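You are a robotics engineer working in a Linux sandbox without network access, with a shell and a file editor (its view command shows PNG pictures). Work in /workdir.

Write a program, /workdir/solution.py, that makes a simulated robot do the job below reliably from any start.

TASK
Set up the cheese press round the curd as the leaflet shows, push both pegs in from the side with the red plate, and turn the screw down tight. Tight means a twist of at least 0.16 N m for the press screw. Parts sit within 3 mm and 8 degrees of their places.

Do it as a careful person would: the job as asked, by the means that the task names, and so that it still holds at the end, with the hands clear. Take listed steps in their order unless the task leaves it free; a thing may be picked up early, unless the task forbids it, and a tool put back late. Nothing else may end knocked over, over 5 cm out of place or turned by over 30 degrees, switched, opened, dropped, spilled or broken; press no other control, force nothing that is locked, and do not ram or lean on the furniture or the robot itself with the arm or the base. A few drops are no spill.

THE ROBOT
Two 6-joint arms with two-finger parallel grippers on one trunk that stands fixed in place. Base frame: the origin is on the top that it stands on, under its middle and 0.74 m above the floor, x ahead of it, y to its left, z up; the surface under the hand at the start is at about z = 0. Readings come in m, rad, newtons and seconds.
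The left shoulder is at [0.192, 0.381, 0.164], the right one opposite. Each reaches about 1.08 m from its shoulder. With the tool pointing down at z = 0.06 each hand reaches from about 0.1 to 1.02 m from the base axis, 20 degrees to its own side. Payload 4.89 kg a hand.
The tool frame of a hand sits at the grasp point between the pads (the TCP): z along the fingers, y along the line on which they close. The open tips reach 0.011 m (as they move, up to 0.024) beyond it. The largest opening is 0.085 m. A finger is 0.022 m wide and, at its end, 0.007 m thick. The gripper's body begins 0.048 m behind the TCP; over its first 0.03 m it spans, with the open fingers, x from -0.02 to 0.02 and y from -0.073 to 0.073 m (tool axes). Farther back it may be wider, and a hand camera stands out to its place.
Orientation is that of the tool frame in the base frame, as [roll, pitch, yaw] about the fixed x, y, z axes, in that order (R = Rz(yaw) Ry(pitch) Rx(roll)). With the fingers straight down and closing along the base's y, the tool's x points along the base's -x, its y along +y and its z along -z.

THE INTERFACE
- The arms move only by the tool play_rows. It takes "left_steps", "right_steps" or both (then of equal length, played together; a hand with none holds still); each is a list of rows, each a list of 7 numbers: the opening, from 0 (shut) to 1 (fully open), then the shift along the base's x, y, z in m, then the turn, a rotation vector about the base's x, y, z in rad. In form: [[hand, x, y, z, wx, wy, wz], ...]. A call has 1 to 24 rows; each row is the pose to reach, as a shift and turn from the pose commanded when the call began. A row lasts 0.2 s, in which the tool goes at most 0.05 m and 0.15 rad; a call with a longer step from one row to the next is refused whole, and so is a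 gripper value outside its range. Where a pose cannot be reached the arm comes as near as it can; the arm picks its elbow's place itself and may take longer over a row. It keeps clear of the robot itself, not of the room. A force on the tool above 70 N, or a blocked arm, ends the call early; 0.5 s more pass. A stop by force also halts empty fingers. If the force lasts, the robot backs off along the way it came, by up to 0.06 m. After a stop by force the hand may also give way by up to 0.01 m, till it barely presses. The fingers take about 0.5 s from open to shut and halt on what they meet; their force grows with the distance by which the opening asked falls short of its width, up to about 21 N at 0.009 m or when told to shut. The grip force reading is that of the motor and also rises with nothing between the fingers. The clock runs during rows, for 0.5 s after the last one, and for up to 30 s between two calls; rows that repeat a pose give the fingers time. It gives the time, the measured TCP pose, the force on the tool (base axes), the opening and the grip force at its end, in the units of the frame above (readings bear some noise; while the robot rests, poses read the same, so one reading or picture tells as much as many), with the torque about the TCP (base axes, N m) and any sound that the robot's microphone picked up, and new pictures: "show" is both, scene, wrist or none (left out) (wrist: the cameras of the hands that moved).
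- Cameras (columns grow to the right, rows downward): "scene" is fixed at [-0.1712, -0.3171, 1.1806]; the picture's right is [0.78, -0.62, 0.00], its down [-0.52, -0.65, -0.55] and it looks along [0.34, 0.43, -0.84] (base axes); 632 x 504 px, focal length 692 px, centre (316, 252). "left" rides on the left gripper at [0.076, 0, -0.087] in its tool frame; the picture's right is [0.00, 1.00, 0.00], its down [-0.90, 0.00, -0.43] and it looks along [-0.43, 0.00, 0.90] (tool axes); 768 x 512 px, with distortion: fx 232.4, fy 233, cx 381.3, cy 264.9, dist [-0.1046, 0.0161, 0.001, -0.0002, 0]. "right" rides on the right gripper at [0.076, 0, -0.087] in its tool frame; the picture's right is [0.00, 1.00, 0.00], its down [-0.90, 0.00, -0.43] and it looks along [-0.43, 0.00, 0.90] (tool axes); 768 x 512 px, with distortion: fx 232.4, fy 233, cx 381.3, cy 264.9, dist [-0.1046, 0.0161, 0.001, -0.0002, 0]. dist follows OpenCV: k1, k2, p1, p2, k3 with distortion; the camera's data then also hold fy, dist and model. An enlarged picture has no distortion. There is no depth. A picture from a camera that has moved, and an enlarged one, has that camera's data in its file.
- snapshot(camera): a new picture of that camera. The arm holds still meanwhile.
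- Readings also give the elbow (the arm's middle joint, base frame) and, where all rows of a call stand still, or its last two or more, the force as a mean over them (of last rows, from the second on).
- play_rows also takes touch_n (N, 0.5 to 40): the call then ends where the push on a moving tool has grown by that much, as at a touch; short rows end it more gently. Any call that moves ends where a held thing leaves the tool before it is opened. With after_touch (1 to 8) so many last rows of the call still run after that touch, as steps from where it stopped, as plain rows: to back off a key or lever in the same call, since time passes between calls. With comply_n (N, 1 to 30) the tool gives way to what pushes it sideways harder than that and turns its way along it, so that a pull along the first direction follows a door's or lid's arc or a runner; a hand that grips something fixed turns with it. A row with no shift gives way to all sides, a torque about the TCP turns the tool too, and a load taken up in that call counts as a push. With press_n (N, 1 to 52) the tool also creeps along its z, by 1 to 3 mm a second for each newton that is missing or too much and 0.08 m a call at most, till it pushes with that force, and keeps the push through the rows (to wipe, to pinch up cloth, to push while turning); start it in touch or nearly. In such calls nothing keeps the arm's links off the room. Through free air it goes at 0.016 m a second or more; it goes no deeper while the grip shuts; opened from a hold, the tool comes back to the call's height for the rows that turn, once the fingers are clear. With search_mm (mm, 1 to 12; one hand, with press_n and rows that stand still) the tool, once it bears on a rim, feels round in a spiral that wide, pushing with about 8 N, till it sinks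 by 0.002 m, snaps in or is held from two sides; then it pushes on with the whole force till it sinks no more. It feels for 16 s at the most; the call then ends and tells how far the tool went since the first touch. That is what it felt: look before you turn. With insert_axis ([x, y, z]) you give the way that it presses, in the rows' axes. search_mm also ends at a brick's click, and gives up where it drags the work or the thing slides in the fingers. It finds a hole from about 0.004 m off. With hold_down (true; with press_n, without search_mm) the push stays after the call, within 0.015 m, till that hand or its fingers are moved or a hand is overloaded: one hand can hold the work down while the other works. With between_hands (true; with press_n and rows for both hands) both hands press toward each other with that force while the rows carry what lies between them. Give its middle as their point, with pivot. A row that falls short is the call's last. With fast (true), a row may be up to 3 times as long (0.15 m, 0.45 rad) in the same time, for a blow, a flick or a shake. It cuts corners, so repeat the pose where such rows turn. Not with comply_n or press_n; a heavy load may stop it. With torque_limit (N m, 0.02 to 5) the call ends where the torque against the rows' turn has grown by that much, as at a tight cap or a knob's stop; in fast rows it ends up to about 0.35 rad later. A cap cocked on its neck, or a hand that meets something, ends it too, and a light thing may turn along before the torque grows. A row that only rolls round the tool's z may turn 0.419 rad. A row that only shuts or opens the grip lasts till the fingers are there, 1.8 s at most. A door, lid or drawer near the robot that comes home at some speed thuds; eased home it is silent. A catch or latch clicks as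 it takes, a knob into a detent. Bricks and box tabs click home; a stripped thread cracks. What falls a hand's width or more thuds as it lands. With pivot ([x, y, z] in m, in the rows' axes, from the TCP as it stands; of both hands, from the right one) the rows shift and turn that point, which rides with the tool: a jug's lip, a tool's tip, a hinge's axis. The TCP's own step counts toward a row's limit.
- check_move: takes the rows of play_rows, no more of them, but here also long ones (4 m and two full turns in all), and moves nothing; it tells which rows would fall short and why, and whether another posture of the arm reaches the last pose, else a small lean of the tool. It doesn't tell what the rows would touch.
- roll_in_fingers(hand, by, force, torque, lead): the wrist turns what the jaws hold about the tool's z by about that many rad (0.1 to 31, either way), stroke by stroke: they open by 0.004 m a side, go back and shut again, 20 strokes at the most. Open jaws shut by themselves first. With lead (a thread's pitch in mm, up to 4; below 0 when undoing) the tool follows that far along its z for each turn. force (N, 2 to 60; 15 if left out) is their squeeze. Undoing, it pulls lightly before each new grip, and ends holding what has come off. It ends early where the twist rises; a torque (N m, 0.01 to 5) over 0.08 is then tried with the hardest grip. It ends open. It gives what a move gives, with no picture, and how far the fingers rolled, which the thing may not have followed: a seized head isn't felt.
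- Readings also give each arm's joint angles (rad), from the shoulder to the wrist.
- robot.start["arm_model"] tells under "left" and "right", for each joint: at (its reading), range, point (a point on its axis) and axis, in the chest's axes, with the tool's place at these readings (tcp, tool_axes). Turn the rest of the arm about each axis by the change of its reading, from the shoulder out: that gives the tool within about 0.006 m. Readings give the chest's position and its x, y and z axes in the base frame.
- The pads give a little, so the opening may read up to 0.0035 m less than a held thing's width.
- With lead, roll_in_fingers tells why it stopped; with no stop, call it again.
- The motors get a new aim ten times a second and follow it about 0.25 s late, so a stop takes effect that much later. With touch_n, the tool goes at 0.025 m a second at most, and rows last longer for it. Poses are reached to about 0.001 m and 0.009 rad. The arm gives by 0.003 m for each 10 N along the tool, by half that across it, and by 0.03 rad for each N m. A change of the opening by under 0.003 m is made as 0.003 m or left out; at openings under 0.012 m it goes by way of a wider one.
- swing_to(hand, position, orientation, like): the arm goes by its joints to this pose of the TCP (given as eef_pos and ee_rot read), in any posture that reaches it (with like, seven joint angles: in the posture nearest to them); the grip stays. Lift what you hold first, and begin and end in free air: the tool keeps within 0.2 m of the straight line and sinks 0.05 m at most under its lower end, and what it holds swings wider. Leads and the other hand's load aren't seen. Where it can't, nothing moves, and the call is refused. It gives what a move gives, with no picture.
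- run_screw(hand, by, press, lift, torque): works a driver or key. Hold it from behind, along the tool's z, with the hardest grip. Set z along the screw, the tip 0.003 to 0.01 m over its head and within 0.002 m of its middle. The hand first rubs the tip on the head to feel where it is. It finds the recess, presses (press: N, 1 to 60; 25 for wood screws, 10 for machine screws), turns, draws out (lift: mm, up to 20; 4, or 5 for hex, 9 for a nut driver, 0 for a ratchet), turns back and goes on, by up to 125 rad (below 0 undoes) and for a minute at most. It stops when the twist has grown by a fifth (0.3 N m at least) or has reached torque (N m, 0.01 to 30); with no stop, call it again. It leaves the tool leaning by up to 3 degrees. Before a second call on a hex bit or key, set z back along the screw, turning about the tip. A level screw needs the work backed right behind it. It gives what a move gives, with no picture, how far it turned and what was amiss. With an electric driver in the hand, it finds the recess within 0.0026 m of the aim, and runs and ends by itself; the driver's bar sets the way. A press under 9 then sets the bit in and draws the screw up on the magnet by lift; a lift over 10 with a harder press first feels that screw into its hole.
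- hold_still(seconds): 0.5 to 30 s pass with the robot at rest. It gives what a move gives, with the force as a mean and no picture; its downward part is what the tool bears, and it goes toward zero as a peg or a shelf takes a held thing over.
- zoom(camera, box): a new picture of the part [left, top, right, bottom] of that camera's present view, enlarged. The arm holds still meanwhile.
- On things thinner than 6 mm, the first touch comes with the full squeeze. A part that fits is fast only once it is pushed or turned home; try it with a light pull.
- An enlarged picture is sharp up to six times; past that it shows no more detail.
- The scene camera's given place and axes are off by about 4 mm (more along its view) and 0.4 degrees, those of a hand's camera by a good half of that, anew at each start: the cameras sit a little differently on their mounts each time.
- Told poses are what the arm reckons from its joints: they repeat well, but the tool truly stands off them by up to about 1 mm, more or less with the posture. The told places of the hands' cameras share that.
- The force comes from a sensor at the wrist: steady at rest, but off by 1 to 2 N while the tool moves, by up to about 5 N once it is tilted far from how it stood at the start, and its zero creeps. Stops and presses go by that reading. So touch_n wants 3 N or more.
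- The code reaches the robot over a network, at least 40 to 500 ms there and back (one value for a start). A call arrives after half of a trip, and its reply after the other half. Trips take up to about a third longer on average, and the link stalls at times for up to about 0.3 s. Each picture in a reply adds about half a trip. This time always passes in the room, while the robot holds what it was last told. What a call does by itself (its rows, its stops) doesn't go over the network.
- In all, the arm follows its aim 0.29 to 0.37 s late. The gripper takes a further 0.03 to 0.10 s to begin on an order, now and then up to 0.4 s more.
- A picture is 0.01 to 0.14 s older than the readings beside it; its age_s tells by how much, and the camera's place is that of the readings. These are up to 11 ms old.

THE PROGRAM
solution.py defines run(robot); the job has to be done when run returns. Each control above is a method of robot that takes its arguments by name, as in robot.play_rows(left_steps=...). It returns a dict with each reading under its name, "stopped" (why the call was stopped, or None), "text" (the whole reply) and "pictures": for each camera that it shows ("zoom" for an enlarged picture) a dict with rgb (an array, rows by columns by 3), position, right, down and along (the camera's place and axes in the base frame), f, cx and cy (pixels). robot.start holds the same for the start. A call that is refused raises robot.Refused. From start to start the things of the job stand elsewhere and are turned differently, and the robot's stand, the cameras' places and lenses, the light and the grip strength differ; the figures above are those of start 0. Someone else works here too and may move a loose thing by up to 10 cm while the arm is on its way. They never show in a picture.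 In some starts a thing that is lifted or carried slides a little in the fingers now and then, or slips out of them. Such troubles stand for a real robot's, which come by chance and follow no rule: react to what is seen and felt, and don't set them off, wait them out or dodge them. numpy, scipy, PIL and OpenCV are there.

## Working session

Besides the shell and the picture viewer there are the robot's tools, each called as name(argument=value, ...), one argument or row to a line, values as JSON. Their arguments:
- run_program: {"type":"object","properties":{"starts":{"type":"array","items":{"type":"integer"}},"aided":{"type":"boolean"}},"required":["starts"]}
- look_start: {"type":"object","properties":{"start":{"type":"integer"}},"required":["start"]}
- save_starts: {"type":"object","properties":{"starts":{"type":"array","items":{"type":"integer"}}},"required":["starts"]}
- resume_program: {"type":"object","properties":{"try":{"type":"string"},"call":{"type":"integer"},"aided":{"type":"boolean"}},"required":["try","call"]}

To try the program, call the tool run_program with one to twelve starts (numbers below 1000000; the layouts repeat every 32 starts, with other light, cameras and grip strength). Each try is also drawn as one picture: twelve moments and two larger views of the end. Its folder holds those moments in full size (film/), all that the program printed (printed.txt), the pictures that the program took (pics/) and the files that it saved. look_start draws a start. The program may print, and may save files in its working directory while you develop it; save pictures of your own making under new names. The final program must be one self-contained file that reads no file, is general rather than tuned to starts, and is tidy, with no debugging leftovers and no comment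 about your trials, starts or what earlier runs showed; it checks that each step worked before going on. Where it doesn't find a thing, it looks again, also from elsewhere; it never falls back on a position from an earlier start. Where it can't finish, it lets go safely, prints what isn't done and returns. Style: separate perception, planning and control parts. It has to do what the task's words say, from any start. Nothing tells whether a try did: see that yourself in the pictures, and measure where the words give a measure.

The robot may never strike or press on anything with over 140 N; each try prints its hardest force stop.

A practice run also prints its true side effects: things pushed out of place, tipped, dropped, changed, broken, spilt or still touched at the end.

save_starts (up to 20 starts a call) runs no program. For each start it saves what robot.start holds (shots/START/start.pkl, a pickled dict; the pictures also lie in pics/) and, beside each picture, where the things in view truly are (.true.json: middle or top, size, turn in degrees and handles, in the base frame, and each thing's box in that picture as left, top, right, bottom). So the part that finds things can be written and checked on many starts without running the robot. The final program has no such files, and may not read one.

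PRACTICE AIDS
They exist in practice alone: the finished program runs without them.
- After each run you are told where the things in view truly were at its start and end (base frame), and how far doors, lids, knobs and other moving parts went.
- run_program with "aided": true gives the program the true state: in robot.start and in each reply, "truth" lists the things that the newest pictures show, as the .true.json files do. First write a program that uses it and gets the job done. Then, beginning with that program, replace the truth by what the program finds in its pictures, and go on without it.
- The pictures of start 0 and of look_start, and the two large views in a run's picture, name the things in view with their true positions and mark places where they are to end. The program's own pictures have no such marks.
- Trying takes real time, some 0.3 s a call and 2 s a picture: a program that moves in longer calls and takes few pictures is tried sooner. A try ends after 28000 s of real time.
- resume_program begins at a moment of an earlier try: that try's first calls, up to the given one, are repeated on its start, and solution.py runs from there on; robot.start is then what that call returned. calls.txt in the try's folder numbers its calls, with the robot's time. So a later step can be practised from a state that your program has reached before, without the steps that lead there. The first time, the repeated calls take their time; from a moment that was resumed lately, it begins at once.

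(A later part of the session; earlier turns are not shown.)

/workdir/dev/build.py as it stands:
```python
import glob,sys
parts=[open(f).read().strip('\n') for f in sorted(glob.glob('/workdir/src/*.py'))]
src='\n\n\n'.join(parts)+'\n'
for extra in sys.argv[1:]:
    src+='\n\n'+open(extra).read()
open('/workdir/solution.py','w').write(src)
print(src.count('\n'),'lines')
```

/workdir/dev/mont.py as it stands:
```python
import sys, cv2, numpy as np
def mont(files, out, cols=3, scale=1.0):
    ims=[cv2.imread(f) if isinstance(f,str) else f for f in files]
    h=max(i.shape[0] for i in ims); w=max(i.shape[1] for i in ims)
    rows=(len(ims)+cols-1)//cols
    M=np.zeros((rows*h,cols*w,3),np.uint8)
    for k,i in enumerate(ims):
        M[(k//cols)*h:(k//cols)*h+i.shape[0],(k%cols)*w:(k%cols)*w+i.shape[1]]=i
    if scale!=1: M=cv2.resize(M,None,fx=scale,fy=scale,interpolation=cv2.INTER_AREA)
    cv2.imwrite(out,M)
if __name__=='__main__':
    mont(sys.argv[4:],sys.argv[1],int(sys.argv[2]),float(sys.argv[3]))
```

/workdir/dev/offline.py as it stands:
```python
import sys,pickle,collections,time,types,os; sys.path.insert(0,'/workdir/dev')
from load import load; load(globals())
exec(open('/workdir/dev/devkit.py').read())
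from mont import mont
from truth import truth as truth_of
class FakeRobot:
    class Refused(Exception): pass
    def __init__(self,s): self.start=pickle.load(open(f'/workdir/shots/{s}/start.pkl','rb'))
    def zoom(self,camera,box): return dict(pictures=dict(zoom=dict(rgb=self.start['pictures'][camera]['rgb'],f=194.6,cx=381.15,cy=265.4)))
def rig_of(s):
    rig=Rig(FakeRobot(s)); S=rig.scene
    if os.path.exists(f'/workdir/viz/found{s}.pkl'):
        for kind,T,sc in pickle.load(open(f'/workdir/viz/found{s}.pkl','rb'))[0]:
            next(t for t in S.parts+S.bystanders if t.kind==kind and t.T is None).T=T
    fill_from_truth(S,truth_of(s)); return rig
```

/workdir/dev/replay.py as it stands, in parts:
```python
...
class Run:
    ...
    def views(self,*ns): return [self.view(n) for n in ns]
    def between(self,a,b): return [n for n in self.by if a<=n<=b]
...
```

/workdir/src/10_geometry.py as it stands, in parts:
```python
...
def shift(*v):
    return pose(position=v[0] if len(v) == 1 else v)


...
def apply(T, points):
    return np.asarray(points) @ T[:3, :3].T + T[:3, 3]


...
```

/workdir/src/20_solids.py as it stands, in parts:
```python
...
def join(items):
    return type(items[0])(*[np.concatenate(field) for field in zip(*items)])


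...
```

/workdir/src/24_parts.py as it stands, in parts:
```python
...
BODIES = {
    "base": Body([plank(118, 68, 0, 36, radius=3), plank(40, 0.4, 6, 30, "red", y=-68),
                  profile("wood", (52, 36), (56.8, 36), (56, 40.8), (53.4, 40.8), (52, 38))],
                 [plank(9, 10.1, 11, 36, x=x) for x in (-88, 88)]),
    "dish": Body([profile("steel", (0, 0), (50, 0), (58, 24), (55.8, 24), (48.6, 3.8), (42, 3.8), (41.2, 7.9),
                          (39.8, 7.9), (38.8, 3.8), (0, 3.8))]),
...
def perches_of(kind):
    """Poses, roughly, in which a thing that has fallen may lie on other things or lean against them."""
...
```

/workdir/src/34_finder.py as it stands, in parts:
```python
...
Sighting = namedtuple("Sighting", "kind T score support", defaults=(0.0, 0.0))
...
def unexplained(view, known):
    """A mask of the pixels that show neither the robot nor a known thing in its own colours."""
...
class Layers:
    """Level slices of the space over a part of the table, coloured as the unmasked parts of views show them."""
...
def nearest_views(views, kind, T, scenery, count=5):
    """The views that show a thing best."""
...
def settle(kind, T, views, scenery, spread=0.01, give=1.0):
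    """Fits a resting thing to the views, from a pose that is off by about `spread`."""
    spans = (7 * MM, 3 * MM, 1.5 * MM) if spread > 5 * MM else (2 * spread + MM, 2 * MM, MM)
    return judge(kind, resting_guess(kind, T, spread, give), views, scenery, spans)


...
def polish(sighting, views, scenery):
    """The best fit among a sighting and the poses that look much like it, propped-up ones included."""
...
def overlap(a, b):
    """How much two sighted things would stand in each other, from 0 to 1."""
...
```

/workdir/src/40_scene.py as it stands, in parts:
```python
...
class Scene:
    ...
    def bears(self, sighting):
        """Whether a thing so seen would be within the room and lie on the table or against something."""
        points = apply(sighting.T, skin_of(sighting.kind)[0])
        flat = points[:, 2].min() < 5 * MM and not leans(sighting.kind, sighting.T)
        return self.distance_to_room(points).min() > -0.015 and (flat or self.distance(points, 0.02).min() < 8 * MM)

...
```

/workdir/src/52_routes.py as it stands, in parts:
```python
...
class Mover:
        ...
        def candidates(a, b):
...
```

run_program(
  starts=[1,4,6,9,14,17,21,29],
  aided=true,
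)

```text
start 1: the program ran to its end; ended at 1387 s after 574 calls; force stops 0; side effects: none; picture: runs/063_start1/film.png
truly, at the start (base frame, m): cheese press base middle [0.376, 0.031, 0.021], turned 15.0 degrees; press post middle [0.315, -0.121, 0.096], turned -19.0 degrees; locking peg middle [0.396, -0.112, 0.006], turned -137.0 degrees; press post middle [0.265, -0.248, 0.096], turned -39.0 degrees; locking peg middle [0.534, -0.378, 0.006], turned -99.0 degrees; whey dish middle [0.236, 0.225, 0.012], turned -92.0 degrees; drainer middle [0.222, 0.345, 0.009], turned 94.0 degrees; round curd middle [0.31, 0.347, 0.018], turned -177.0 degrees; mould hoop middle [0.383, 0.191, 0.026], turned -150.0 degrees; follower middle [0.119, -0.179, 0.017], turned -117.0 degrees; pressure block middle [0.185, -0.372, 0.013], turned -91.0 degrees; cross beam middle [0.164, 0.021, 0.015], turned -106.0 degrees; press screw middle [0.358, -0.301, 0.016], turned 150.0 degrees; leaflet middle [0.629, 0.057, 0.133], turned -90.0 degrees; gingerbread man middle [0.46, -0.445, 0.045], turned -90.0 degrees; door gable middle [0.475, -0.575, 0.059], turned -90.0 degrees
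truly, at the end (base frame, m): cheese press base middle [0.376, 0.031, 0.021], turned 15.0 degrees; press post middle [0.291, 0.008, 0.107], turned 15.0 degrees; locking peg middle [0.462, 0.05, 0.182], turned -165.0 degrees; press post middle [0.461, 0.053, 0.107], turned -165.0 degrees; locking peg middle [0.292, 0.004, 0.182], turned 15.0 degrees; whey dish middle [0.377, 0.03, 0.048], turned -92.0 degrees; drainer middle [0.377, 0.03, 0.049], turned 49.0 degrees; round curd middle [0.377, 0.031, 0.063], turned 139.0 degrees; mould hoop middle [0.377, 0.03, 0.071], turned -160.0 degrees; follower middle [0.377, 0.03, 0.097], turned -136.0 degrees; pressure block middle [0.377, 0.031, 0.115], turned -31.0 degrees; cross beam middle [0.376, 0.031, 0.169], turned -165.0 degrees; press screw middle [0.376, 0.031, 0.183], turned -60.0 degrees; door gable middle [0.475, -0.575, 0.059], turned -90.0 degrees; side wall middle [0.375, -0.575, 0.038], turned -90.0 degrees; garden board middle [0.38, -0.815, 0.011], turned -90.0 degrees
the press is set up, pegged and tight

start 4: the simulator could not run this start; take another

start 6: the program ran to its end; ended at 1345 s after 552 calls; force stops 0; side effects: none; picture: runs/063_start6/film.png
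truly, at the start (base frame, m): cheese press base middle [0.339, 0.014, 0.021], turned -91.0 degrees; press post middle [0.297, -0.171, 0.096], turned -4.0 degrees; locking peg middle [0.349, -0.207, 0.007], turned 16.0 degrees; press post middle [0.14, -0.2, 0.096], turned -24.0 degrees; locking peg middle [0.353, -0.376, 0.006], turned 121.0 degrees; whey dish middle [0.145, 0.224, 0.012], turned 101.0 degrees; drainer middle [0.249, 0.362, 0.009], turned 104.0 degrees; round curd middle [0.385, 0.435, 0.018], turned -180.0 degrees; mould hoop middle [0.381, 0.228, 0.026], turned 29.0 degrees; follower middle [0.173, -0.353, 0.017], turned 94.0 degrees; pressure block middle [0.456, -0.108, 0.013], turned -80.0 degrees; cross beam middle [0.143, 0.009, 0.015], turned -66.0 degrees; press screw middle [0.466, 0.089, 0.016], turned 72.0 degrees; leaflet middle [0.624, 0.052, 0.133], turned -89.0 degrees; post holder middle [0.445, -0.24, 0.017], turned -90.0 degrees; gingerbread man middle [0.46, -0.445, 0.045], turned -90.0 degrees
truly, at the end (base frame, m): cheese press base middle [0.339, 0.014, 0.021], turned -91.0 degrees; press post middle [0.339, 0.102, 0.107], turned 89.0 degrees; locking peg middle [0.333, -0.074, 0.182], turned -90.0 degrees; press post middle [0.337, -0.074, 0.107], turned -91.0 degrees; locking peg middle [0.336, 0.103, 0.182], turned -90.0 degrees; whey dish middle [0.339, 0.013, 0.048], turned 99.0 degrees; drainer middle [0.339, 0.013, 0.049], turned 43.0 degrees; round curd middle [0.338, 0.014, 0.063], turned 120.0 degrees; mould hoop middle [0.339, 0.014, 0.071], turned -3.0 degrees; follower middle [0.339, 0.014, 0.097], turned 137.0 degrees; pressure block middle [0.339, 0.014, 0.115], turned -35.0 degrees; cross beam middle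 [0.338, 0.014, 0.169], turned -91.0 degrees; press screw middle [0.338, 0.014, 0.183], turned 62.0 degrees; door gable middle [0.475, -0.575, 0.059], turned -90.0 degrees; side wall middle [0.375, -0.575, 0.038], turned -90.0 degrees; garden board middle [0.38, -0.815, 0.011], turned -90.0 degrees
trouble: the beam is not where it was seen
trouble: the peg had to be pushed out of a corner
the press is set up, pegged and tight

start 9: the program ran to its end; ended at 1291 s after 538 calls; force stops 0; side effects: none; picture: runs/063_start9/film.png
truly, at the start (base frame, m): cheese press base middle [0.367, 0.013, 0.021], turned 98.0 degrees; press post middle [0.367, -0.33, 0.096], turned 55.0 degrees; locking peg middle [0.272, -0.138, 0.006], turned -7.0 degrees; press post middle [0.158, -0.138, 0.025], turned -44.0 degrees; locking peg middle [0.373, -0.261, 0.006], turned -48.0 degrees; whey dish middle [0.062, 0.141, 0.012], turned 176.0 degrees; drainer middle [0.261, 0.443, 0.009], turned 68.0 degrees; round curd middle [0.291, 0.31, 0.018], turned 54.0 degrees; mould hoop middle [0.419, 0.228, 0.026], turned -81.0 degrees; follower middle [0.279, -0.191, 0.017], turned 159.0 degrees; pressure block middle [0.167, -0.213, 0.013], turned -20.0 degrees; cross beam middle [0.22, 0.029, 0.015], turned -94.0 degrees; press screw middle [0.391, -0.171, 0.016], turned -12.0 degrees; leaflet middle [0.624, 0.076, 0.133], turned -89.0 degrees; gingerbread man middle [0.46, -0.445, 0.045], turned -90.0 degrees; post holder middle [0.451, -0.233, 0.017], turned -83.0 degrees
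truly, at the end (base frame, m): cheese press base middle [0.367, 0.013, 0.021], turned 98.0 degrees; press post middle [0.378, -0.074, 0.107], turned 97.0 degrees; locking peg middle [0.382, -0.074, 0.182], turned -82.0 degrees; press post middle [0.355, 0.1, 0.107], turned -82.0 degrees; locking peg middle [0.359, 0.1, 0.182], turned 97.0 degrees; whey dish middle [0.367, 0.012, 0.048], turned 140.0 degrees; drainer middle [0.368, 0.012, 0.049], turned 30.0 degrees; round curd middle [0.368, 0.012, 0.063], turned 18.0 degrees; mould hoop middle [0.367, 0.013, 0.071], turned -88.0 degrees; follower middle [0.367, 0.013, 0.097], turned -174.0 degrees; pressure block middle [0.367, 0.013, 0.115], turned -28.0 degrees; cross beam middle [0.367, 0.013, 0.169], turned -83.0 degrees; press screw middle [0.367, 0.013, 0.183], turned 84.0 degrees; door gable middle [0.475, -0.575, 0.059], turned -90.0 degrees; side wall middle [0.375, -0.575, 0.038], turned -90.0 degrees; leaflet middle [0.618, -0.815, 0.133], turned -90.0 degrees
trouble: the left arm found no free route
trouble: the left arm found no free route
the press is set up, pegged and tight

start 14: the program ran to its end; ended at 1746 s after 607 calls; force stops 0; side effects: none; picture: runs/063_start14/film.png
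truly, at the start (base frame, m): cheese press base middle [0.337, 0.225, 0.021], turned -87.0 degrees; press post middle [0.466, 0.157, 0.096], turned 36.0 degrees; locking peg middle [0.34, -0.135, 0.006], turned 83.0 degrees; press post middle [0.365, 0.045, 0.096], turned -63.0 degrees; locking peg middle [0.553, -0.17, 0.006], turned -63.0 degrees; whey dish middle [0.248, 0.421, 0.012], turned -89.0 degrees; drainer middle [0.276, 0.573, 0.009], turned 68.0 degrees; round curd middle [0.55, 0.586, 0.018], turned -52.0 degrees; mould hoop middle [0.448, 0.413, 0.026], turned 99.0 degrees; follower middle [0.268, 0.041, 0.017], turned 97.0 degrees; pressure block middle [0.126, 0.028, 0.013], turned 142.0 degrees; cross beam middle [0.123, 0.174, 0.015], turned 44.0 degrees; press screw middle [0.293, -0.038, 0.016], turned -82.0 degrees; post holder middle [0.445, -0.04, 0.017], turned -90.0 degrees; leaflet middle [0.615, 0.283, 0.133], turned -89.0 degrees; curd saucer middle [0.41, 0.535, 0.004], turned -90.0 degrees
truly, at the end (base frame, m): cheese press base middle [0.337, 0.225, 0.021], turned -87.0 degrees; press post middle [0.333, 0.313, 0.107], turned -87.0 degrees; locking peg middle [0.338, 0.137, 0.182], turned -87.0 degrees; press post middle [0.341, 0.138, 0.107], turned -88.0 degrees; locking peg middle [0.33, 0.313, 0.182], turned -87.0 degrees; whey dish middle [0.337, 0.225, 0.048], turned -146.0 degrees; drainer middle [0.337, 0.225, 0.049], turned -1.0 degrees; round curd middle [0.337, 0.225, 0.063], turned -93.0 degrees; mould hoop middle [0.337, 0.226, 0.071], turned 71.0 degrees; follower middle [0.337, 0.226, 0.097], turned 129.0 degrees; pressure block middle [0.337, 0.226, 0.115], turned 111.0 degrees; cross beam middle [0.338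, 0.225, 0.169], turned 93.0 degrees; press screw middle [0.125, 0.322, 0.016], turned -131.0 degrees; garden board middle [0.38, -0.615, 0.011], turned -90.0 degrees; leaflet middle [0.618, -0.615, 0.133], turned -90.0 degrees; curd saucer middle [0.41, 0.535, 0.004], turned -90.0 degrees
trouble: the post had to be pushed out of a corner
trouble: the post had to be pushed out of a corner
trouble: no way was found to take the screw where it lay
trouble: no way was found to take the screw where it lay
trouble: no way was found to take the screw where it lay
trouble: no way was found to take the screw where it lay
trouble: no way was found to take the screw where it lay
trouble: no way was found to take the screw where it lay
trouble: no way was found to take the screw where it lay
trouble: no way was found to take the screw where it lay
trouble: no way was found to take the screw where it lay
trouble: no way was found to take the screw where it lay
trouble: no way was found to take the screw where it lay
giving up: no way was found to take the screw where it lay
not done: the screw is not fitted; the screw is not tight

start 17: the program ran to its end; ended at 1793 s after 765 calls; force stops 0; side effects: none; picture: runs/063_start17/film.png
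truly, at the start (base frame, m): cheese press base middle [0.361, -0.078, 0.021], turned -89.0 degrees; press post middle [0.62, -0.437, 0.096], turned 47.0 degrees; locking peg middle [0.284, -0.318, 0.006], turned -94.0 degrees; press post middle [0.47, -0.187, 0.096], turned 28.0 degrees; locking peg middle [0.266, -0.362, 0.006], turned -68.0 degrees; whey dish middle [0.245, 0.133, 0.012], turned -95.0 degrees; drainer middle [0.276, 0.279, 0.009], turned 109.0 degrees; round curd middle [0.553, 0.234, 0.018], turned 142.0 degrees; mould hoop middle [0.452, 0.331, 0.026], turned -90.0 degrees; follower middle [0.137, -0.284, 0.017], turned -57.0 degrees; pressure block middle [0.615, -0.3, 0.013], turned 80.0 degrees; cross beam middle [0.223, -0.091, 0.015], turned -100.0 degrees; press screw middle [0.407, -0.279, 0.044], turned -40.0 degrees; post holder middle [0.445, -0.34, 0.017], turned -90.0 degrees; leaflet middle [0.619, -0.045, 0.133], turned -90.0 degrees; gingerbread man middle [0.46, -0.545, 0.045], turned -90.0 degrees
truly, at the end (base frame, m): cheese press base middle [0.361, -0.078, 0.021], turned -89.0 degrees; press post middle [0.359, 0.01, 0.107], turned 91.0 degrees; locking peg middle [0.359, -0.167, 0.182], turned -88.0 degrees; press post middle [0.363, -0.166, 0.107], turned 91.0 degrees; locking peg middle [0.356, 0.01, 0.182], turned -89.0 degrees; whey dish middle [0.362, -0.079, 0.048], turned -124.0 degrees; drainer middle [0.361, -0.079, 0.049], turned 65.0 degrees; round curd middle [0.361, -0.079, 0.063], turned 129.0 degrees; mould hoop middle [0.361, -0.078, 0.071], turned -119.0 degrees; follower middle [0.361, -0.079, 0.097], turned -106.0 degrees; pressure block middle [0.362, -0.079, 0.115], turned 112.0 degrees;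 cross beam middle [0.361, -0.078, 0.169], turned -89.0 degrees; press screw middle [0.305, -0.118, 0.08], turned -18.0 degrees; door gable middle [0.475, -0.675, 0.059], turned -90.0 degrees; side wall middle [0.375, -0.675, 0.038], turned -90.0 degrees; yellow lollipop middle [0.355, -0.557, 0.037], turned -90.0 degrees
truly, parts that move: hall door turns from 0 (shut) to 100 (open) degrees: 69 at the start, 69 to 69 on the way, 69 at the end
trouble: the follower has to be taken another way
trouble: no way was found to take the follower where it lay
giving up: the screw was not found
not done: the screw is not fitted; the screw is not tight

start 21: the program ran to its end; ended at 1088 s after 450 calls; force stops 0; side effects: none; picture: runs/063_start21/film.png
truly, at the start (base frame, m): cheese press base middle [0.322, -0.084, 0.021], turned -92.0 degrees; press post middle [0.168, -0.191, 0.096], turned 148.0 degrees; locking peg middle [0.349, -0.358, 0.006], turned -3.0 degrees; press post middle [0.573, -0.415, 0.096], turned -82.0 degrees; locking peg middle [0.26, -0.284, 0.006], turned -170.0 degrees; whey dish middle [0.275, 0.132, 0.012], turned 165.0 degrees; drainer middle [0.123, 0.227, 0.009], turned 22.0 degrees; round curd middle [0.323, 0.294, 0.018], turned -70.0 degrees; mould hoop middle [0.403, 0.102, 0.026], turned 5.0 degrees; follower middle [0.332, -0.278, 0.017], turned -12.0 degrees; cross beam middle [0.159, -0.018, 0.015], turned 91.0 degrees; press screw middle [0.468, -0.188, 0.016], turned -1.0 degrees; leaflet middle [0.624, -0.058, 0.133], turned -89.0 degrees; gingerbread man middle [0.46, -0.545, 0.045], turned -90.0 degrees; post holder middle [0.445, -0.34, 0.017], turned -90.0 degrees; yellow lollipop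 middle [0.355, -0.557, 0.037], turned -90.0 degrees
truly, at the end (base frame, m): cheese press base middle [0.322, -0.084, 0.021], turned -92.0 degrees; press post middle [0.318, -0.172, 0.107], turned -93.0 degrees; locking peg middle [0.314, -0.172, 0.182], turned -93.0 degrees; press post middle [0.326, 0.004, 0.107], turned -93.0 degrees; locking peg middle [0.323, 0.004, 0.182], turned -93.0 degrees; whey dish middle [0.323, -0.084, 0.048], turned 162.0 degrees; drainer middle [0.323, -0.084, 0.049], turned 4.0 degrees; round curd middle [0.323, -0.084, 0.063], turned -116.0 degrees; mould hoop middle [0.322, -0.084, 0.071], turned -12.0 degrees; follower middle [0.322, -0.084, 0.097], turned 15.0 degrees; pressure block middle [0.322, -0.084, 0.115], turned 41.0 degrees; cross beam middle [0.322, -0.085, 0.169], turned 87.0 degrees; press screw middle [0.322, -0.085, 0.183], turned 74.0 degrees; door gable middle [0.475, -0.675, 0.059], turned -90.0 degrees; side wall middle [0.375, -0.675, 0.038], turned -90.0 degrees; yellow lollipop middle [0.355, -0.557, 0.037], turned -90.0 degrees
truly, parts that move: hall door turns from 0 (shut) to 100 (open) degrees: 69 at the start, 69 to 69 on the way, 69 at the end
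the press is set up, pegged and tight

start 29: the program ran to its end; ended at 1202 s after 513 calls; force stops 0; side effects: none; picture: runs/063_start29/film.png
truly, at the start (base frame, m): cheese press base middle [0.355, 0.015, 0.021], turned -90.0 degrees; press post middle [0.088, -0.106, 0.096], turned 39.0 degrees; locking peg middle [0.648, -0.227, 0.006], turned 19.0 degrees; press post middle [0.333, -0.172, 0.015], turned 59.0 degrees; locking peg middle [0.366, -0.148, 0.006], turned 74.0 degrees; whey dish middle [0.269, 0.222, 0.012], turned -92.0 degrees; drainer middle [0.098, 0.253, 0.009], turned -150.0 degrees; round curd middle [0.327, 0.413, 0.018], turned -158.0 degrees; mould hoop middle [0.396, 0.217, 0.026], turned -117.0 degrees; follower middle [0.233, -0.16, 0.017], turned 130.0 degrees; pressure block middle [0.465, -0.012, 0.013], turned -48.0 degrees; cross beam middle [0.181, 0.047, 0.015], turned -133.0 degrees; press screw middle [0.468, -0.353, 0.016], turned -70.0 degrees; leaflet middle [0.619, 0.055, 0.133], turned -90.0 degrees; yellow lollipop middle [0.355, -0.457, 0.037], turned -90.0 degrees; gingerbread man middle [0.46, -0.445, 0.045], turned -90.0 degrees
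truly, at the end (base frame, m): cheese press base middle [0.355, 0.015, 0.021], turned -90.0 degrees; press post middle [0.355, -0.073, 0.107], turned 90.0 degrees; locking peg middle [0.351, -0.073, 0.182], turned 89.0 degrees; press post middle [0.355, 0.103, 0.107], turned 90.0 degrees; locking peg middle [0.351, 0.103, 0.182], turned 91.0 degrees; whey dish middle [0.355, 0.015, 0.048], turned -106.0 degrees; drainer middle [0.354, 0.015, 0.049], turned 120.0 degrees; round curd middle [0.355, 0.015, 0.063], turned 141.0 degrees; mould hoop middle [0.355, 0.014, 0.071], turned -146.0 degrees; follower middle [0.354, 0.015, 0.097], turned 145.0 degrees; pressure block middle [0.354, 0.015, 0.115], turned -135.0 degrees; cross beam middle [0.355, 0.015, 0.169], turned -90.0 degrees; press screw middle [0.355, 0.015, 0.183], turned -120.0 degrees; door gable middle [0.475, -0.575, 0.059], turned -90.0 degrees; side wall middle [0.375, -0.575, 0.038], turned -90.0 degrees; garden board middle [0.38, -0.815, 0.011], turned -90.0 degrees
the press is set up, pegged and tight
```

```bash
cd /workdir; cat /tmp/mc/c0.txt; for s in 14 17; do echo "#### $s"; grep -v "    held \|wind" runs/063_start$s/log.txt | awk '/== screw/{f=1} f' | cut -c1-170 | head -36; done; grep -h "STOP (made)\|lies\|== shove\|STOP (off)" runs/063_start{1,6,9,21,29}/log.txt | cut -c1-150; python dev/mont.py /tmp/m.png 2 0.9 $(ls runs/063_start14/film/* | tail -1) $(ls runs/063_start17/film/* | tail -1)
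```

```text
0 ok   17 peg 1 [ 0.38 -0.14] gap1 peg:r4.3/g0.7 7s
1 ok   5 peg 1 [ 0.48 -0.14] gap1 peg:l5.5/g0.7 shove50l/a0/t27/m3 peg:r5.6/g2.4 peg:r1.6/g0.3 113s
2 ok   2 peg 1 [ 0.41 -0.06] gap5 peg:r4.4/g1.2 8s
3 ok   7 peg 1 [ 0.34 -0.05] gap4 peg:r1.8/g0.3 shove30r/a83/t42/m3 peg:r3.9/g0.7 355s
4 ok   16 peg 1 [0.4  0.02] gap2 shove30l/a0/t31/m6 shove30l/a30/t40/m3 peg:r10.0/g3.6 peg:r1.7/g0.3 406s
5 ok   1 peg 1 [0.4  0.09] gap1 peg:r1.8/g0.3 shove110l/a0/t18/m0 peg:l2.7/g0.3 75s
6 FAIL 11 peg 1 [0.41 0.06] gap1 shove15l/a15/t41/m0 brush 371s
7 ok   4 peg 1 [0.35 0.12] gap1 shove30l/a38/t31/m7 shove50l/a7/t44/m7 peg:r4.8/g0.3 291s
8 ok   17 peg 1 [ 0.42 -0.06] gap1 peg:r2.9/g0.3 shove50l/a0/t28/m7 shove15r/a53/t15/m1 peg:r9.1/g3.9 peg:r1.8/g0.3 501s
9 ok   2 peg 1 [0.33 0.13] gap5 peg:r3.1/g0.8 peg:r4.2/g0.7 41s
10 ok   14 peg 1 [0.29 0.25] gap2 shove30r/a30/t31/m7 shove50r/a22/t31/m6 peg:l10.2/g3.9 peg:l2.4/g0.3 391s
11 ok   1 peg 1 [0.44 0.05] gap1 peg:r1.8/g0.3 peg:r5.3/g0.7 38s
12 ok   11 peg 1 [0.32 0.  ] gap4 peg:l3.9/g0.8 28s
13 ok   7 peg 1 [ 0.38 -0.1 ] gap3 peg:l4.3/g0.7 13s
14 ok   5 peg 1 [ 0.36 -0.13] gap4 shove50r/a0/t31/m3 shove15r/a7/t18/m1 peg:r7.6/g2.9 peg:r1.9/g0.3 411s
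15 ok   3 peg 1 [0.43 0.3 ] gap4 shove75l/a7/t31/m3 peg:l6.3/g2.5 peg:l2.3/g0.3 101s
16 ok   8 peg 1 [ 0.35 -0.  ] gap5 peg:r2.4/g0.3 shove30r/a15/t42/m7 peg:r2.4/g0.3 51s
17 ok   16 peg 1 [ 0.35 -0.05] gap1 peg:r3.9/g0.3 shove30r/a0/t40/m7 peg:l4.1/g0.8 45s
18 ok   1 peg 1 [0.36 0.09] gap2 peg:r1.8/g0.3 shove75l/a0/t8/m7 peg:l8.0/g2.1 76s
19 ok   7 peg 1 [ 0.39 -0.04] gap3 peg:r6.2/g0.7 23s
20 ok   12 peg 1 [0.38 0.01] gap1 shove30l/a45/t47/m1 shove15l/a53/t42/m3 peg:l5.6/g0.7 96s
21 ok   11 peg 1 [ 0.31 -0.01] gap0 shove75r/a0/t8/m7 peg:l7.1/g2.0 peg:r1.7/g0.3 111s
22 ok   7 peg 1 [ 0.37 -0.05] gap3 shove30l/a15/t42/m7 peg:l2.8/g0.8 34s
23 ok   17 peg 1 [ 0.42 -0.07] gap5 peg:l2.5/g0.3 3s
24 ok   0 peg 1 [0.42 0.29] gap5 peg:l1.7/g0.3 shove50l/a8/t31/m5 peg:l9.2/g2.9 peg:l2.4/g0.3 92s
25 ok   16 peg 1 [0.38 0.06] gap3 shove15r/a52/t18/m3 peg:l11.1/g3.6 peg:r1.7/g0.3 102s
26 ok   7 peg 1 [0.39 0.08] gap2 shove50r/a52/t18/m2 peg:r2.3/g0.3 39s
27 ok   16 peg 1 [ 0.32 -0.05] gap6 peg:r2.4/g0.3 2s
28 ok   7 peg 1 [0.43 0.01] gap2 peg:r1.8/g0.3 shove50r/a8/t23/m6 peg:r8.1/g2.5 peg:r1.8/g0.3 122s
29 ok   16 peg 1 [ 0.28 -0.06] gap7 peg:r3.9/g0.3 peg:l6.7/g3.2 peg:r1.8/g0.3 48s
#### 14
[517 1234s c367] == screw screw left cost 0.86 g0.00 w52/70 tilt 31 side 0 at [ 0.294 -0.037  0.016] park -1.0
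[521 1248s c368]     refit screw 0.67 v1 d[0. 0. 0.] r0 e[ 0.9  1.3 -0.4]
[522 1248s c371] |     found | screw 0.69 [ 0.29 -0.04]
[522 1248s c371]     relocate True
[524 1253s c371]     refit screw 0.77 v1 d[-0.4  0.6  0.2] r28 e[ 0.2 -0.5  0.2]
[526 1257s c371]     go touch 5 -> False off[ 0.2 -0.1 -0.1] F[0.1 0.3 0.4] gap 69.5
[527 1259s c371]     grip gap 51.8 f34.9
[535 1278s c375]   STOP (made) let go of screw at [-0.034 -0.059  0.114]
[535 1278s c375] -- look_again [0.275 0.257 0.116]
[546 1313s c411] |     found | screw 0.81 [0.13 0.32]
[546 1313s c411]   lies screw [-106.5 -206.1   14. ] axis [0.67 0.7  0.24]
[546 1313s c417] == screw None
[546 1313s c422] == screw None
[546 1313s c436] == shove screw None
[546 1313s c436] == room None
[546 1313s c443] == screw None
[546 1313s c443] TROUBLE no way was found to take the screw where it lay
[546 1313s c443] -- look_again [0.126 0.322 0.016]
[552 1352s c445]     refit beam 0.61 v2 d[0. 0. 0.] r0 e[-0.3  0.5  0.1]
[552 1352s c445]     refit base 0.69 v2 d[0. 0. 0.] r0 e[-0.8  0.2  1.1]
[552 1352s c448]     relocate_press True
[552 1352s c450] |     found | screw 0.75 [0.13 0.32]
[552 1352s c450]   lies screw [-106.6 -207.5   14.4] axis [0.67 0.69 0.26]
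[552 1352s c457] == screw None
[552 1352s c464] == screw None
[552 1352s c478] == shove screw None
[552 1352s c478] == room None
[552 1352s c485] == screw None
[552 1352s c485] TROUBLE no way was found to take the screw where it lay
[552 1352s c485] -- look_again [0.126 0.322 0.014]
[558 1392s c487]     refit beam 0.61 v2 d[0. 0. 0.] r0 e[ 0.9 -0.5 -2.2]
[558 1392s c490]     relocate_press True
[558 1392s c492] |     found | screw 0.79 [0.13 0.32]
[558 1392s c492]   lies screw [-104.9 -208.9   15.4] axis [0.66 0.7  0.25]
[558 1392s c498] == screw None
[558 1392s c504] == screw None
#### 17
[621 1428s c857] == screw screw right cost 0.90 g0.00 w52/70 tilt 0 side 0 at [ 0.407 -0.28   0.044] park -1.0
[624 1435s c857]     refit screw 0.86 v1 d[-0.3  0.4  1.3] r5 e[-0.4 -0.2  0.9]
[626 1437s c858]     refit screw 0.88 v1 d[-0.3  0.1  0.2] r1044 e[-0.7 -0.1  1.1]
[628 1439s c858]     refit screw 0.87 v1 d[-0.  -0.2 -0.1] r3 e[-0.7 -0.3  1. ]
[630 1441s c859]     refit screw 0.87 v1 d[ 0.1 -0.1  0.2] r3 e[-0.6 -0.4  1.1]
[632 1445s c859]     go touch 5 -> False off[-0.   0.4 -0.4] F[-1.4 -0.4 -0.2] gap 69.5
[633 1447s c859]     grip gap 50.0 f39.3
[640 1461s c860]   STOP (made) let go of screw at [ 0.037 -0.059  0.118]
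[641 1464s c860] -- look_again [ 0.304 -0.118  0.119]
[652 1490s c908] -- search_table 
[708 1626s c1092]   STOP (off) screw [0.305, -0.118, 0.08] tilt 0 9000 mm
[708 1626s c1092] -- search_table 
[737 1693s c1096]     refit beam 0.90 v4 d[0.  0.1 0.2] r2 e[ 0.2 -0.9  0.3]
[737 1693s c1098]     refit peg 0.89 v4 d[-0.1 -0.1  0. ] r2 e[ 0.5 -0.5  0.6]
[737 1693s c1100]     refit peg 0.87 v4 d[ 0.1 -0.2 -0. ] r3 e[-0.2 -0.8  0.3]
[737 1693s c1101]     refit beam 0.90 v4 d[ 0.2 -0.  -0.5] r1 e[ 0.3 -0.9 -0.2]
[737 1693s c1102]     refit leaflet 0.89 v4 d[-0.8  0.   1.5] r8 
[737 1693s c1102]     refit holder 0.83 v4 d[-0.4  0.3  0. ] r8 
[737 1693s c1102]     refit rest 0.73 v4 d[-0.2  0.1 -0.7] r6 
[737 1693s c1102]     refit saucer 0.84 v4 d[-0.1 -0.8 -0.3] r4 
[737 1693s c1106] |     found
[737 1693s c1139] |     found
[737 1693s c1143] |     found
[764 1758s c1169]     refit beam 0.88 v4 d[-0.1 -0.1  0.5] r1 e[ 0.2 -1.   0.4]
[764 1758s c1171]     refit peg 0.91 v4 d[ 0.2 -0.   0. ] r4 e[ 0.7 -0.6  0.6]
[764 1758s c1173]     refit peg 0.90 v4 d[ 0.1  0.1 -0.6] r0 e[-0.1 -0.7 -0.3]
[764 1758s c1174]     refit beam 0.90 v4 d[-0.   0.1 -0.2] r0 e[ 0.2 -0.9  0.2]
[764 1758s c1175]     refit leaflet 0.86 v4 d[ 0.3  0.1 -0.5] r3 e[-0.1 -0.6  1.6]
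[764 1758s c1175]     refit holder 0.89 v4 d[ 0.1 -0.4 -0.3] r2 
[764 1758s c1176]     refit rest 0.74 v4 d[0.  0.1 0.2] r2 
[764 1758s c1176]     refit saucer 0.73 v4 d[-0.5  1.5  1.3] r3 e[0.5 1.  2.5]
[764 1758s c1182] |     found
[764 1758s c1223] |     found
[764 1758s c1230] |     found
[765 1793s c1260] END
[191 434s c150]   STOP (made) let go of follower at [ 0.087 -0.052  0.095]
[205 478s c187]   lies follower [ 84.4 -52.1  51.9] axis [-0.  0.  1.]
[292 659s c206]   STOP (made) let go of post at [-0.105  0.057  0.148]
[306 700s c251]   lies post [-103.4   57.   131.5] axis [0. 0. 1.]
[407 928s c277]   STOP (made) let go of peg at [-0.031  0.049  0.133]
[421 967s c285]   lies peg [81.8 95.4  5.8] axis [-0.99  0.03  0.11]
[463 1081s c317]   STOP (made) let go of screw at [-0.053  0.051  0.107]
[478 1126s c357]   lies screw [-40.7 131.5  44.4] axis [-0.  0. -1.]
[170 367s c126]   STOP (made) let go of follower at [-0.081  0.039  0.095]
[183 406s c162]   lies follower [-81.3  39.4  52.9] axis [-0.01  0.    1.  ]
[220 494s c169]   STOP (made) let go of block at [ 0.074 -0.048  0.082]
[233 530s c209]   lies block [ 73.5 -47.8  48.8] axis [ 0.   -0.01  1.  ]
[270 616s c215]   STOP (made) let go of post at [ 0.109 -0.058  0.148]
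[282 648s c267]   lies post [ 216.5 -196.4   95. ] axis [-0. -0.  1.]
[282 648s c267]   lies post [109.3 -62.3 131.2] axis [ 0. -0.  1.]
[360 828s c300]   lies beam [  88.4 -195.1   13.2] axis [-0.91 -0.41 -0.  ]
[438 1002s c313]   STOP (made) let go of peg at [-0.053  0.044  0.085]
[450 1038s c327]   lies peg [-74.   35.6  42.4] axis [-0.17  0.98  0.09]
[450 1038s c411] == shove peg left way(base) [14.9  2.  -0. ] z [ 0.64  0.08 -0.77]
[470 1115s c423]   lies peg [-67.3  36.8  42.6] axis [-0.06  0.99  0.11]
[96 270s c117]   lies dish [138.9 230.6  11.1] axis [ 0. -0.  1.]
[218 559s c199]   STOP (made) let go of follower at [-0.074 -0.048  0.096]
[232 602s c242]   lies follower [-75.8 -49.2  53. ] axis [-0.01 -0.01  1.  ]
[415 973s c298]   STOP (made) let go of peg at [0.063 0.053 0.108]
[430 1017s c306]   lies peg [132.2 112.    5.9] axis [-0.57 -0.81  0.11]
[348 802s c224]   STOP (made) let go of peg at [-0.065 -0.051  0.085]
[361 844s c237]   lies peg [-64.2 -49.6  42. ] axis [-0.3  -0.95  0.09]
[218 486s c181]   STOP (made) let go of block at [-0.082 -0.06   0.082]
[232 526s c220]   lies block [-90.2 -55.8  48.6] axis [0.   0.01 1.  ]
[384 850s c271]   STOP (made) let go of peg at [ 0.07  -0.06   0.084]
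[396 877s c278]   lies peg [  94.9 -130.9    3.9] axis [-0.34  0.93  0.11]
[446 989s c292]   STOP (made) let go of screw at [0.04  0.056 0.11 ]
[460 1028s c344]   lies screw [38.1 62.8 53.3] axis [ 0.96 -0.11  0.24]
```

View /tmp/m.png

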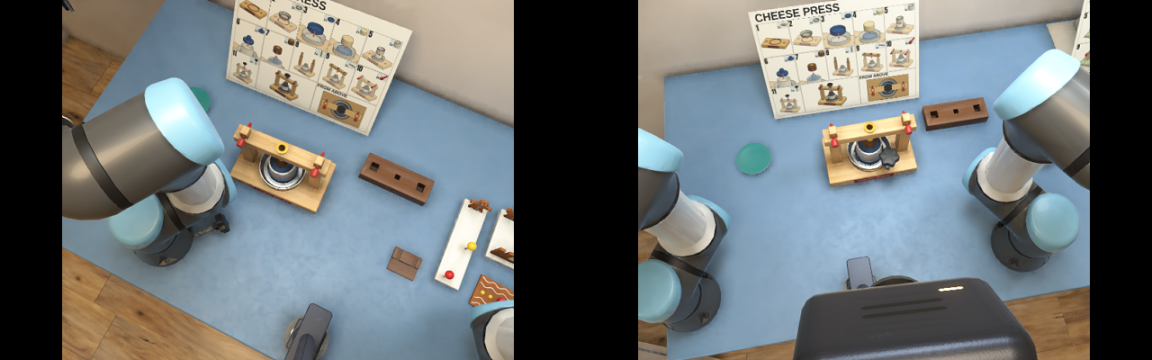

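```bash
cd /workdir && python dev/build.py && ls runs/063_start14/ck05* runs/063_start17/ck06* && cat dev/why.py | head -30; cat > /tmp/p17.py <<'EOF'
exec(open('/workdir/dev/replay.py').read())
R=Run('063_start17')
ns=R.between(641,653); views=R.views(*ns)
os.system('python dev/mont.py /tmp/m.png 2 0.8 '+' '.join(R.by[n]['pic'] for n in ns))
S=R.rig.scene
spot=np.array([0.304,-0.118,0.119]); low,high=np.maximum(spot - [0.3, 0.3, 1], S.LOW), np.minimum(spot + [0.3, 0.3, 1], S.HIGH)
known=S.known()
layers=Layers(views,[unexplained(v,known) for v in views],low[:2],high[:2])
scenery=S.scenery()
rough=[s for rest in perches_of('screw') for s in candidates(layers,'screw',rest,2)]
def show(s):
    ov=max(overlap(s,o) for o in known)
    f=settle('screw',s.T,nearest_views(views,'screw',s.T,scenery,4),scenery,give=30)
    print(round(s.score,2),np.round(apply(s.T,BODIES['screw'].middle),3),np.round(s.T[:3,2],2),'ov',round(ov,2),'->',round(f.score,2),round(f.support,2),np.round(apply(f.T,BODIES['screw'].middle),3),np.round(f.T[:3,2],2), [ (o.kind,round(overlap(f,o),2)) for o in known if overlap(f,o)>0],S.bears(f))
    return f
for s in sorted(rough,key=lambda s:-s.score)[:18]: show(s)
print('true'); f=show(Sighting('screw',shift(0.305,-0.118,0.036))); print(polish(f,views,scenery)[2:])
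EOF
python /tmp/p17.py
```

```text
3264 lines
runs/063_start14/ck0500.pkl
runs/063_start14/ck0509.pkl
runs/063_start14/ck0517.pkl
runs/063_start14/ck0535.pkl
runs/063_start14/ck0546.pkl
runs/063_start14/ck0552.pkl
runs/063_start14/ck0558.pkl
runs/063_start14/ck0564.pkl
runs/063_start14/ck0570.pkl
runs/063_start14/ck0576.pkl
runs/063_start14/ck0582.pkl
runs/063_start14/ck0588.pkl
runs/063_start14/ck0594.pkl
runs/063_start17/ck0621.pkl
runs/063_start17/ck0640.pkl
exec(open('/workdir/dev/offline.py').read())
def setq(arm,q):
    a=np.array(arm.rig.state[arm.name+'_joint angles'],float); a[Kinematics.JOINTS]=q; arm.rig.state[arm.name+'_joint angles']=a
def draw_top(S,c,r=0.17,px=420):
    im=np.full((px,px,3),255,np.uint8); P=lambda p:((np.asarray(p)[...,:2]-c[:2])/r*px/2+px/2)[...,::-1].astype(np.int32)
    if S.clutter is not None:
        g=np.stack(np.meshgrid(np.linspace(-r,r,px)+c[0],np.linspace(-r,r,px)+c[1],[0.004],indexing='ij'),-1).reshape(-1,3)
        im[(ndimage.map_coordinates(S.clutter,((g-S.LOW)/S.CELL).T,order=1,mode='nearest')<0).reshape(px,px)]=(200,230,200)
    for t in S.known():
        for so in t.body.solids: cv2.polylines(im,[cv2.convexHull(P(apply(t.T,so.hull)))],True,(0,0,0),1)
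        cv2.putText(im,t.kind,tuple(map(int,P(t.middle))),0,0.4,(255,0,0))
    for b in ((0.06,0.42),(0.06,-0.42)): cv2.circle(im,tuple(map(int,P(b))),int(0.078/r*px/2),(0,0,255))
    return im
def blame(m,T):
    q=m.kinematics.solve(T[None])
    if np.isnan(q).any(): return -1,'ik'
    c,r,mg=m.spheres(q); room=m.room(q,8)[0]; need=r+mg; best=(9,'')
    for t in m.scene.known(m.ignore):
        d=t.body.depth(apply(inverse(t.T),c[0]))-need; i=np.argmin(d); best=min(best,(d[i],f'{t.kind}#{i-45}r{r[i]*1000:.0f}'))
    d=8*(c[0,:,2]-need); i=np.argmin(d); best=min(best,(d[i],f'floor#{i-45}'))
    return room,(best[1] if abs(best[0]-room)<1e-3 else 'robot/clutter')
if __name__=='__main__':
  ims=[]
  for spec in sys.argv[1:]:
    s,want=spec.split(','); rig=rig_of(int(s)); S=rig.scene
    for arm in rig.arms: setq(arm,arm.parking())
    for kind in KIT[1:]:
        things=[t for t in S.parts if t.kind==kind and not t.fitted and t.T is not None]; places=open_places(S,kind)
        if kind==want:
            for th in things:
0.56 [ 0.331 -0.139  0.044] [ 0.04 -0.26  0.97] ov 0.21 -> 0.16 0.31 [ 0.329 -0.141  0.054] [ 0.   -0.09  1.  ] [('base', np.float64(0.16))] True
0.55 [ 0.301 -0.109  0.08 ] [-0.04 -0.26  0.97] ov 0.0 -> 0.51 0.8 [ 0.306 -0.112  0.079] [-0.02 -0.2   0.98] [('base', np.float64(0.01))] True
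0.54 [ 0.31  -0.121  0.129] [0. 0. 1.] ov 0.0 -> 0.18 0.34 [ 0.308 -0.119  0.129] [ 0.01 -0.05  1.  ] [] False
0.54 [ 0.337 -0.157  0.044] [0.17 0.19 0.97] ov 0.21 -> 0.22 0.44 [ 0.343 -0.153  0.045] [0.08 0.16 0.98] [('base', np.float64(0.21)), ('post', np.float64(0.1))] True
0.53 [ 0.349 -0.154  0.042] [-0.42  0.06  0.9 ] ov 0.19 -> 0.16 0.38 [ 0.354 -0.153  0.032] [-0.46 -0.05  0.89] [('base', np.float64(0.2)), ('dish', np.float64(0.0)), ('post', np.float64(0.1))] True
0.52 [ 0.34  -0.148  0.044] [-0.25 -0.07  0.97] ov 0.21 -> 0.0 0.0 [ 0.346 -0.151  0.033] [-0.24 -0.08  0.97] [('base', np.float64(0.18)), ('post', np.float64(0.08))] True
0.52 [ 0.298 -0.103  0.082] [0. 0. 1.] ov 0.0 -> 0.18 0.34 [ 0.297 -0.102  0.08 ] [ 0.09 -0.15  0.98] [] True
0.52 [ 0.322 -0.133  0.042] [ 0.23 -0.36  0.9 ] ov 0.22 -> 0.0 0.0 [ 0.331 -0.129  0.024] [ 0.19 -0.48  0.86] [('base', np.float64(0.22)), ('dish', np.float64(0.02)), ('post', np.float64(0.02))] True
0.51 [ 0.301 -0.112  0.08 ] [ 0.   -0.26  0.97] ov 0.0 -> 0.56 0.85 [ 0.305 -0.114  0.079] [-0.01 -0.13  0.99] [] True
0.51 [ 0.334 -0.154  0.044] [0.08 0.25 0.97] ov 0.21 -> 0.0 0.0 [ 0.338 -0.156  0.028] [0.09 0.21 0.97] [('base', np.float64(0.18)), ('dish', np.float64(0.02)), ('post', np.float64(0.07))] True
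0.51 [ 0.34  -0.145  0.048] [ 0.02 -0.26 -0.97] ov 0.66 -> 0.26 0.42 [ 0.344 -0.144  0.055] [ 0.18 -0.33 -0.93] [('base', np.float64(0.52)), ('post', np.float64(0.1))] True
0.5 [ 0.34  -0.157  0.048] [ 0.12 -0.23 -0.97] ov 0.65 -> 0.34 0.47 [ 0.343 -0.159  0.044] [ 0.09 -0.27 -0.96] [('base', np.float64(0.59)), ('post', np.float64(0.04))] True
0.5 [ 0.319 -0.139  0.084] [ 0.06 -0.25 -0.97] ov 0.0 -> 0.18 0.3 [ 0.322 -0.142  0.083] [ 0.12 -0.22 -0.97] [('base', np.float64(0.01))] True
0.5 [ 0.313 -0.133  0.129] [ 0. -0. -1.] ov 0.0 -> 0.2 0.31 [ 0.313 -0.13   0.132] [-0.01  0.04 -1.  ] [] False
0.5 [ 0.313 -0.118  0.104] [0. 0. 1.] ov 0.0 -> 0.3 0.51 [ 0.313 -0.118  0.096] [-0.14  0.02  0.99] [('dish', np.float64(0.01))] True
0.49 [ 0.292 -0.115  0.078] [0.18 0.39 0.9 ] ov 0.0 -> 0.2 0.33 [ 0.293 -0.111  0.072] [0.23 0.34 0.91] [] True
0.49 [ 0.337 -0.148  0.048] [ 0.24 -0.47 -0.85] ov 0.58 -> 0.25 0.44 [ 0.341 -0.144  0.041] [ 0.27 -0.3  -0.92] [('base', np.float64(0.56)), ('post', np.float64(0.04))] True
0.49 [ 0.319 -0.142  0.048] [-0.12  0.23 -0.97] ov 0.65 -> 0.17 0.28 [ 0.321 -0.144  0.051] [-0.19  0.25 -0.95] [('base', np.float64(0.6))] True
true
0.0 [ 0.305 -0.118  0.08 ] [0. 0. 1.] ov 0.0 -> 0.65 0.94 [ 0.305 -0.119  0.079] [ 0. -0.  1.] [] True
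(np.float64(0.6500420957238214), 0.9422901951033179)
```

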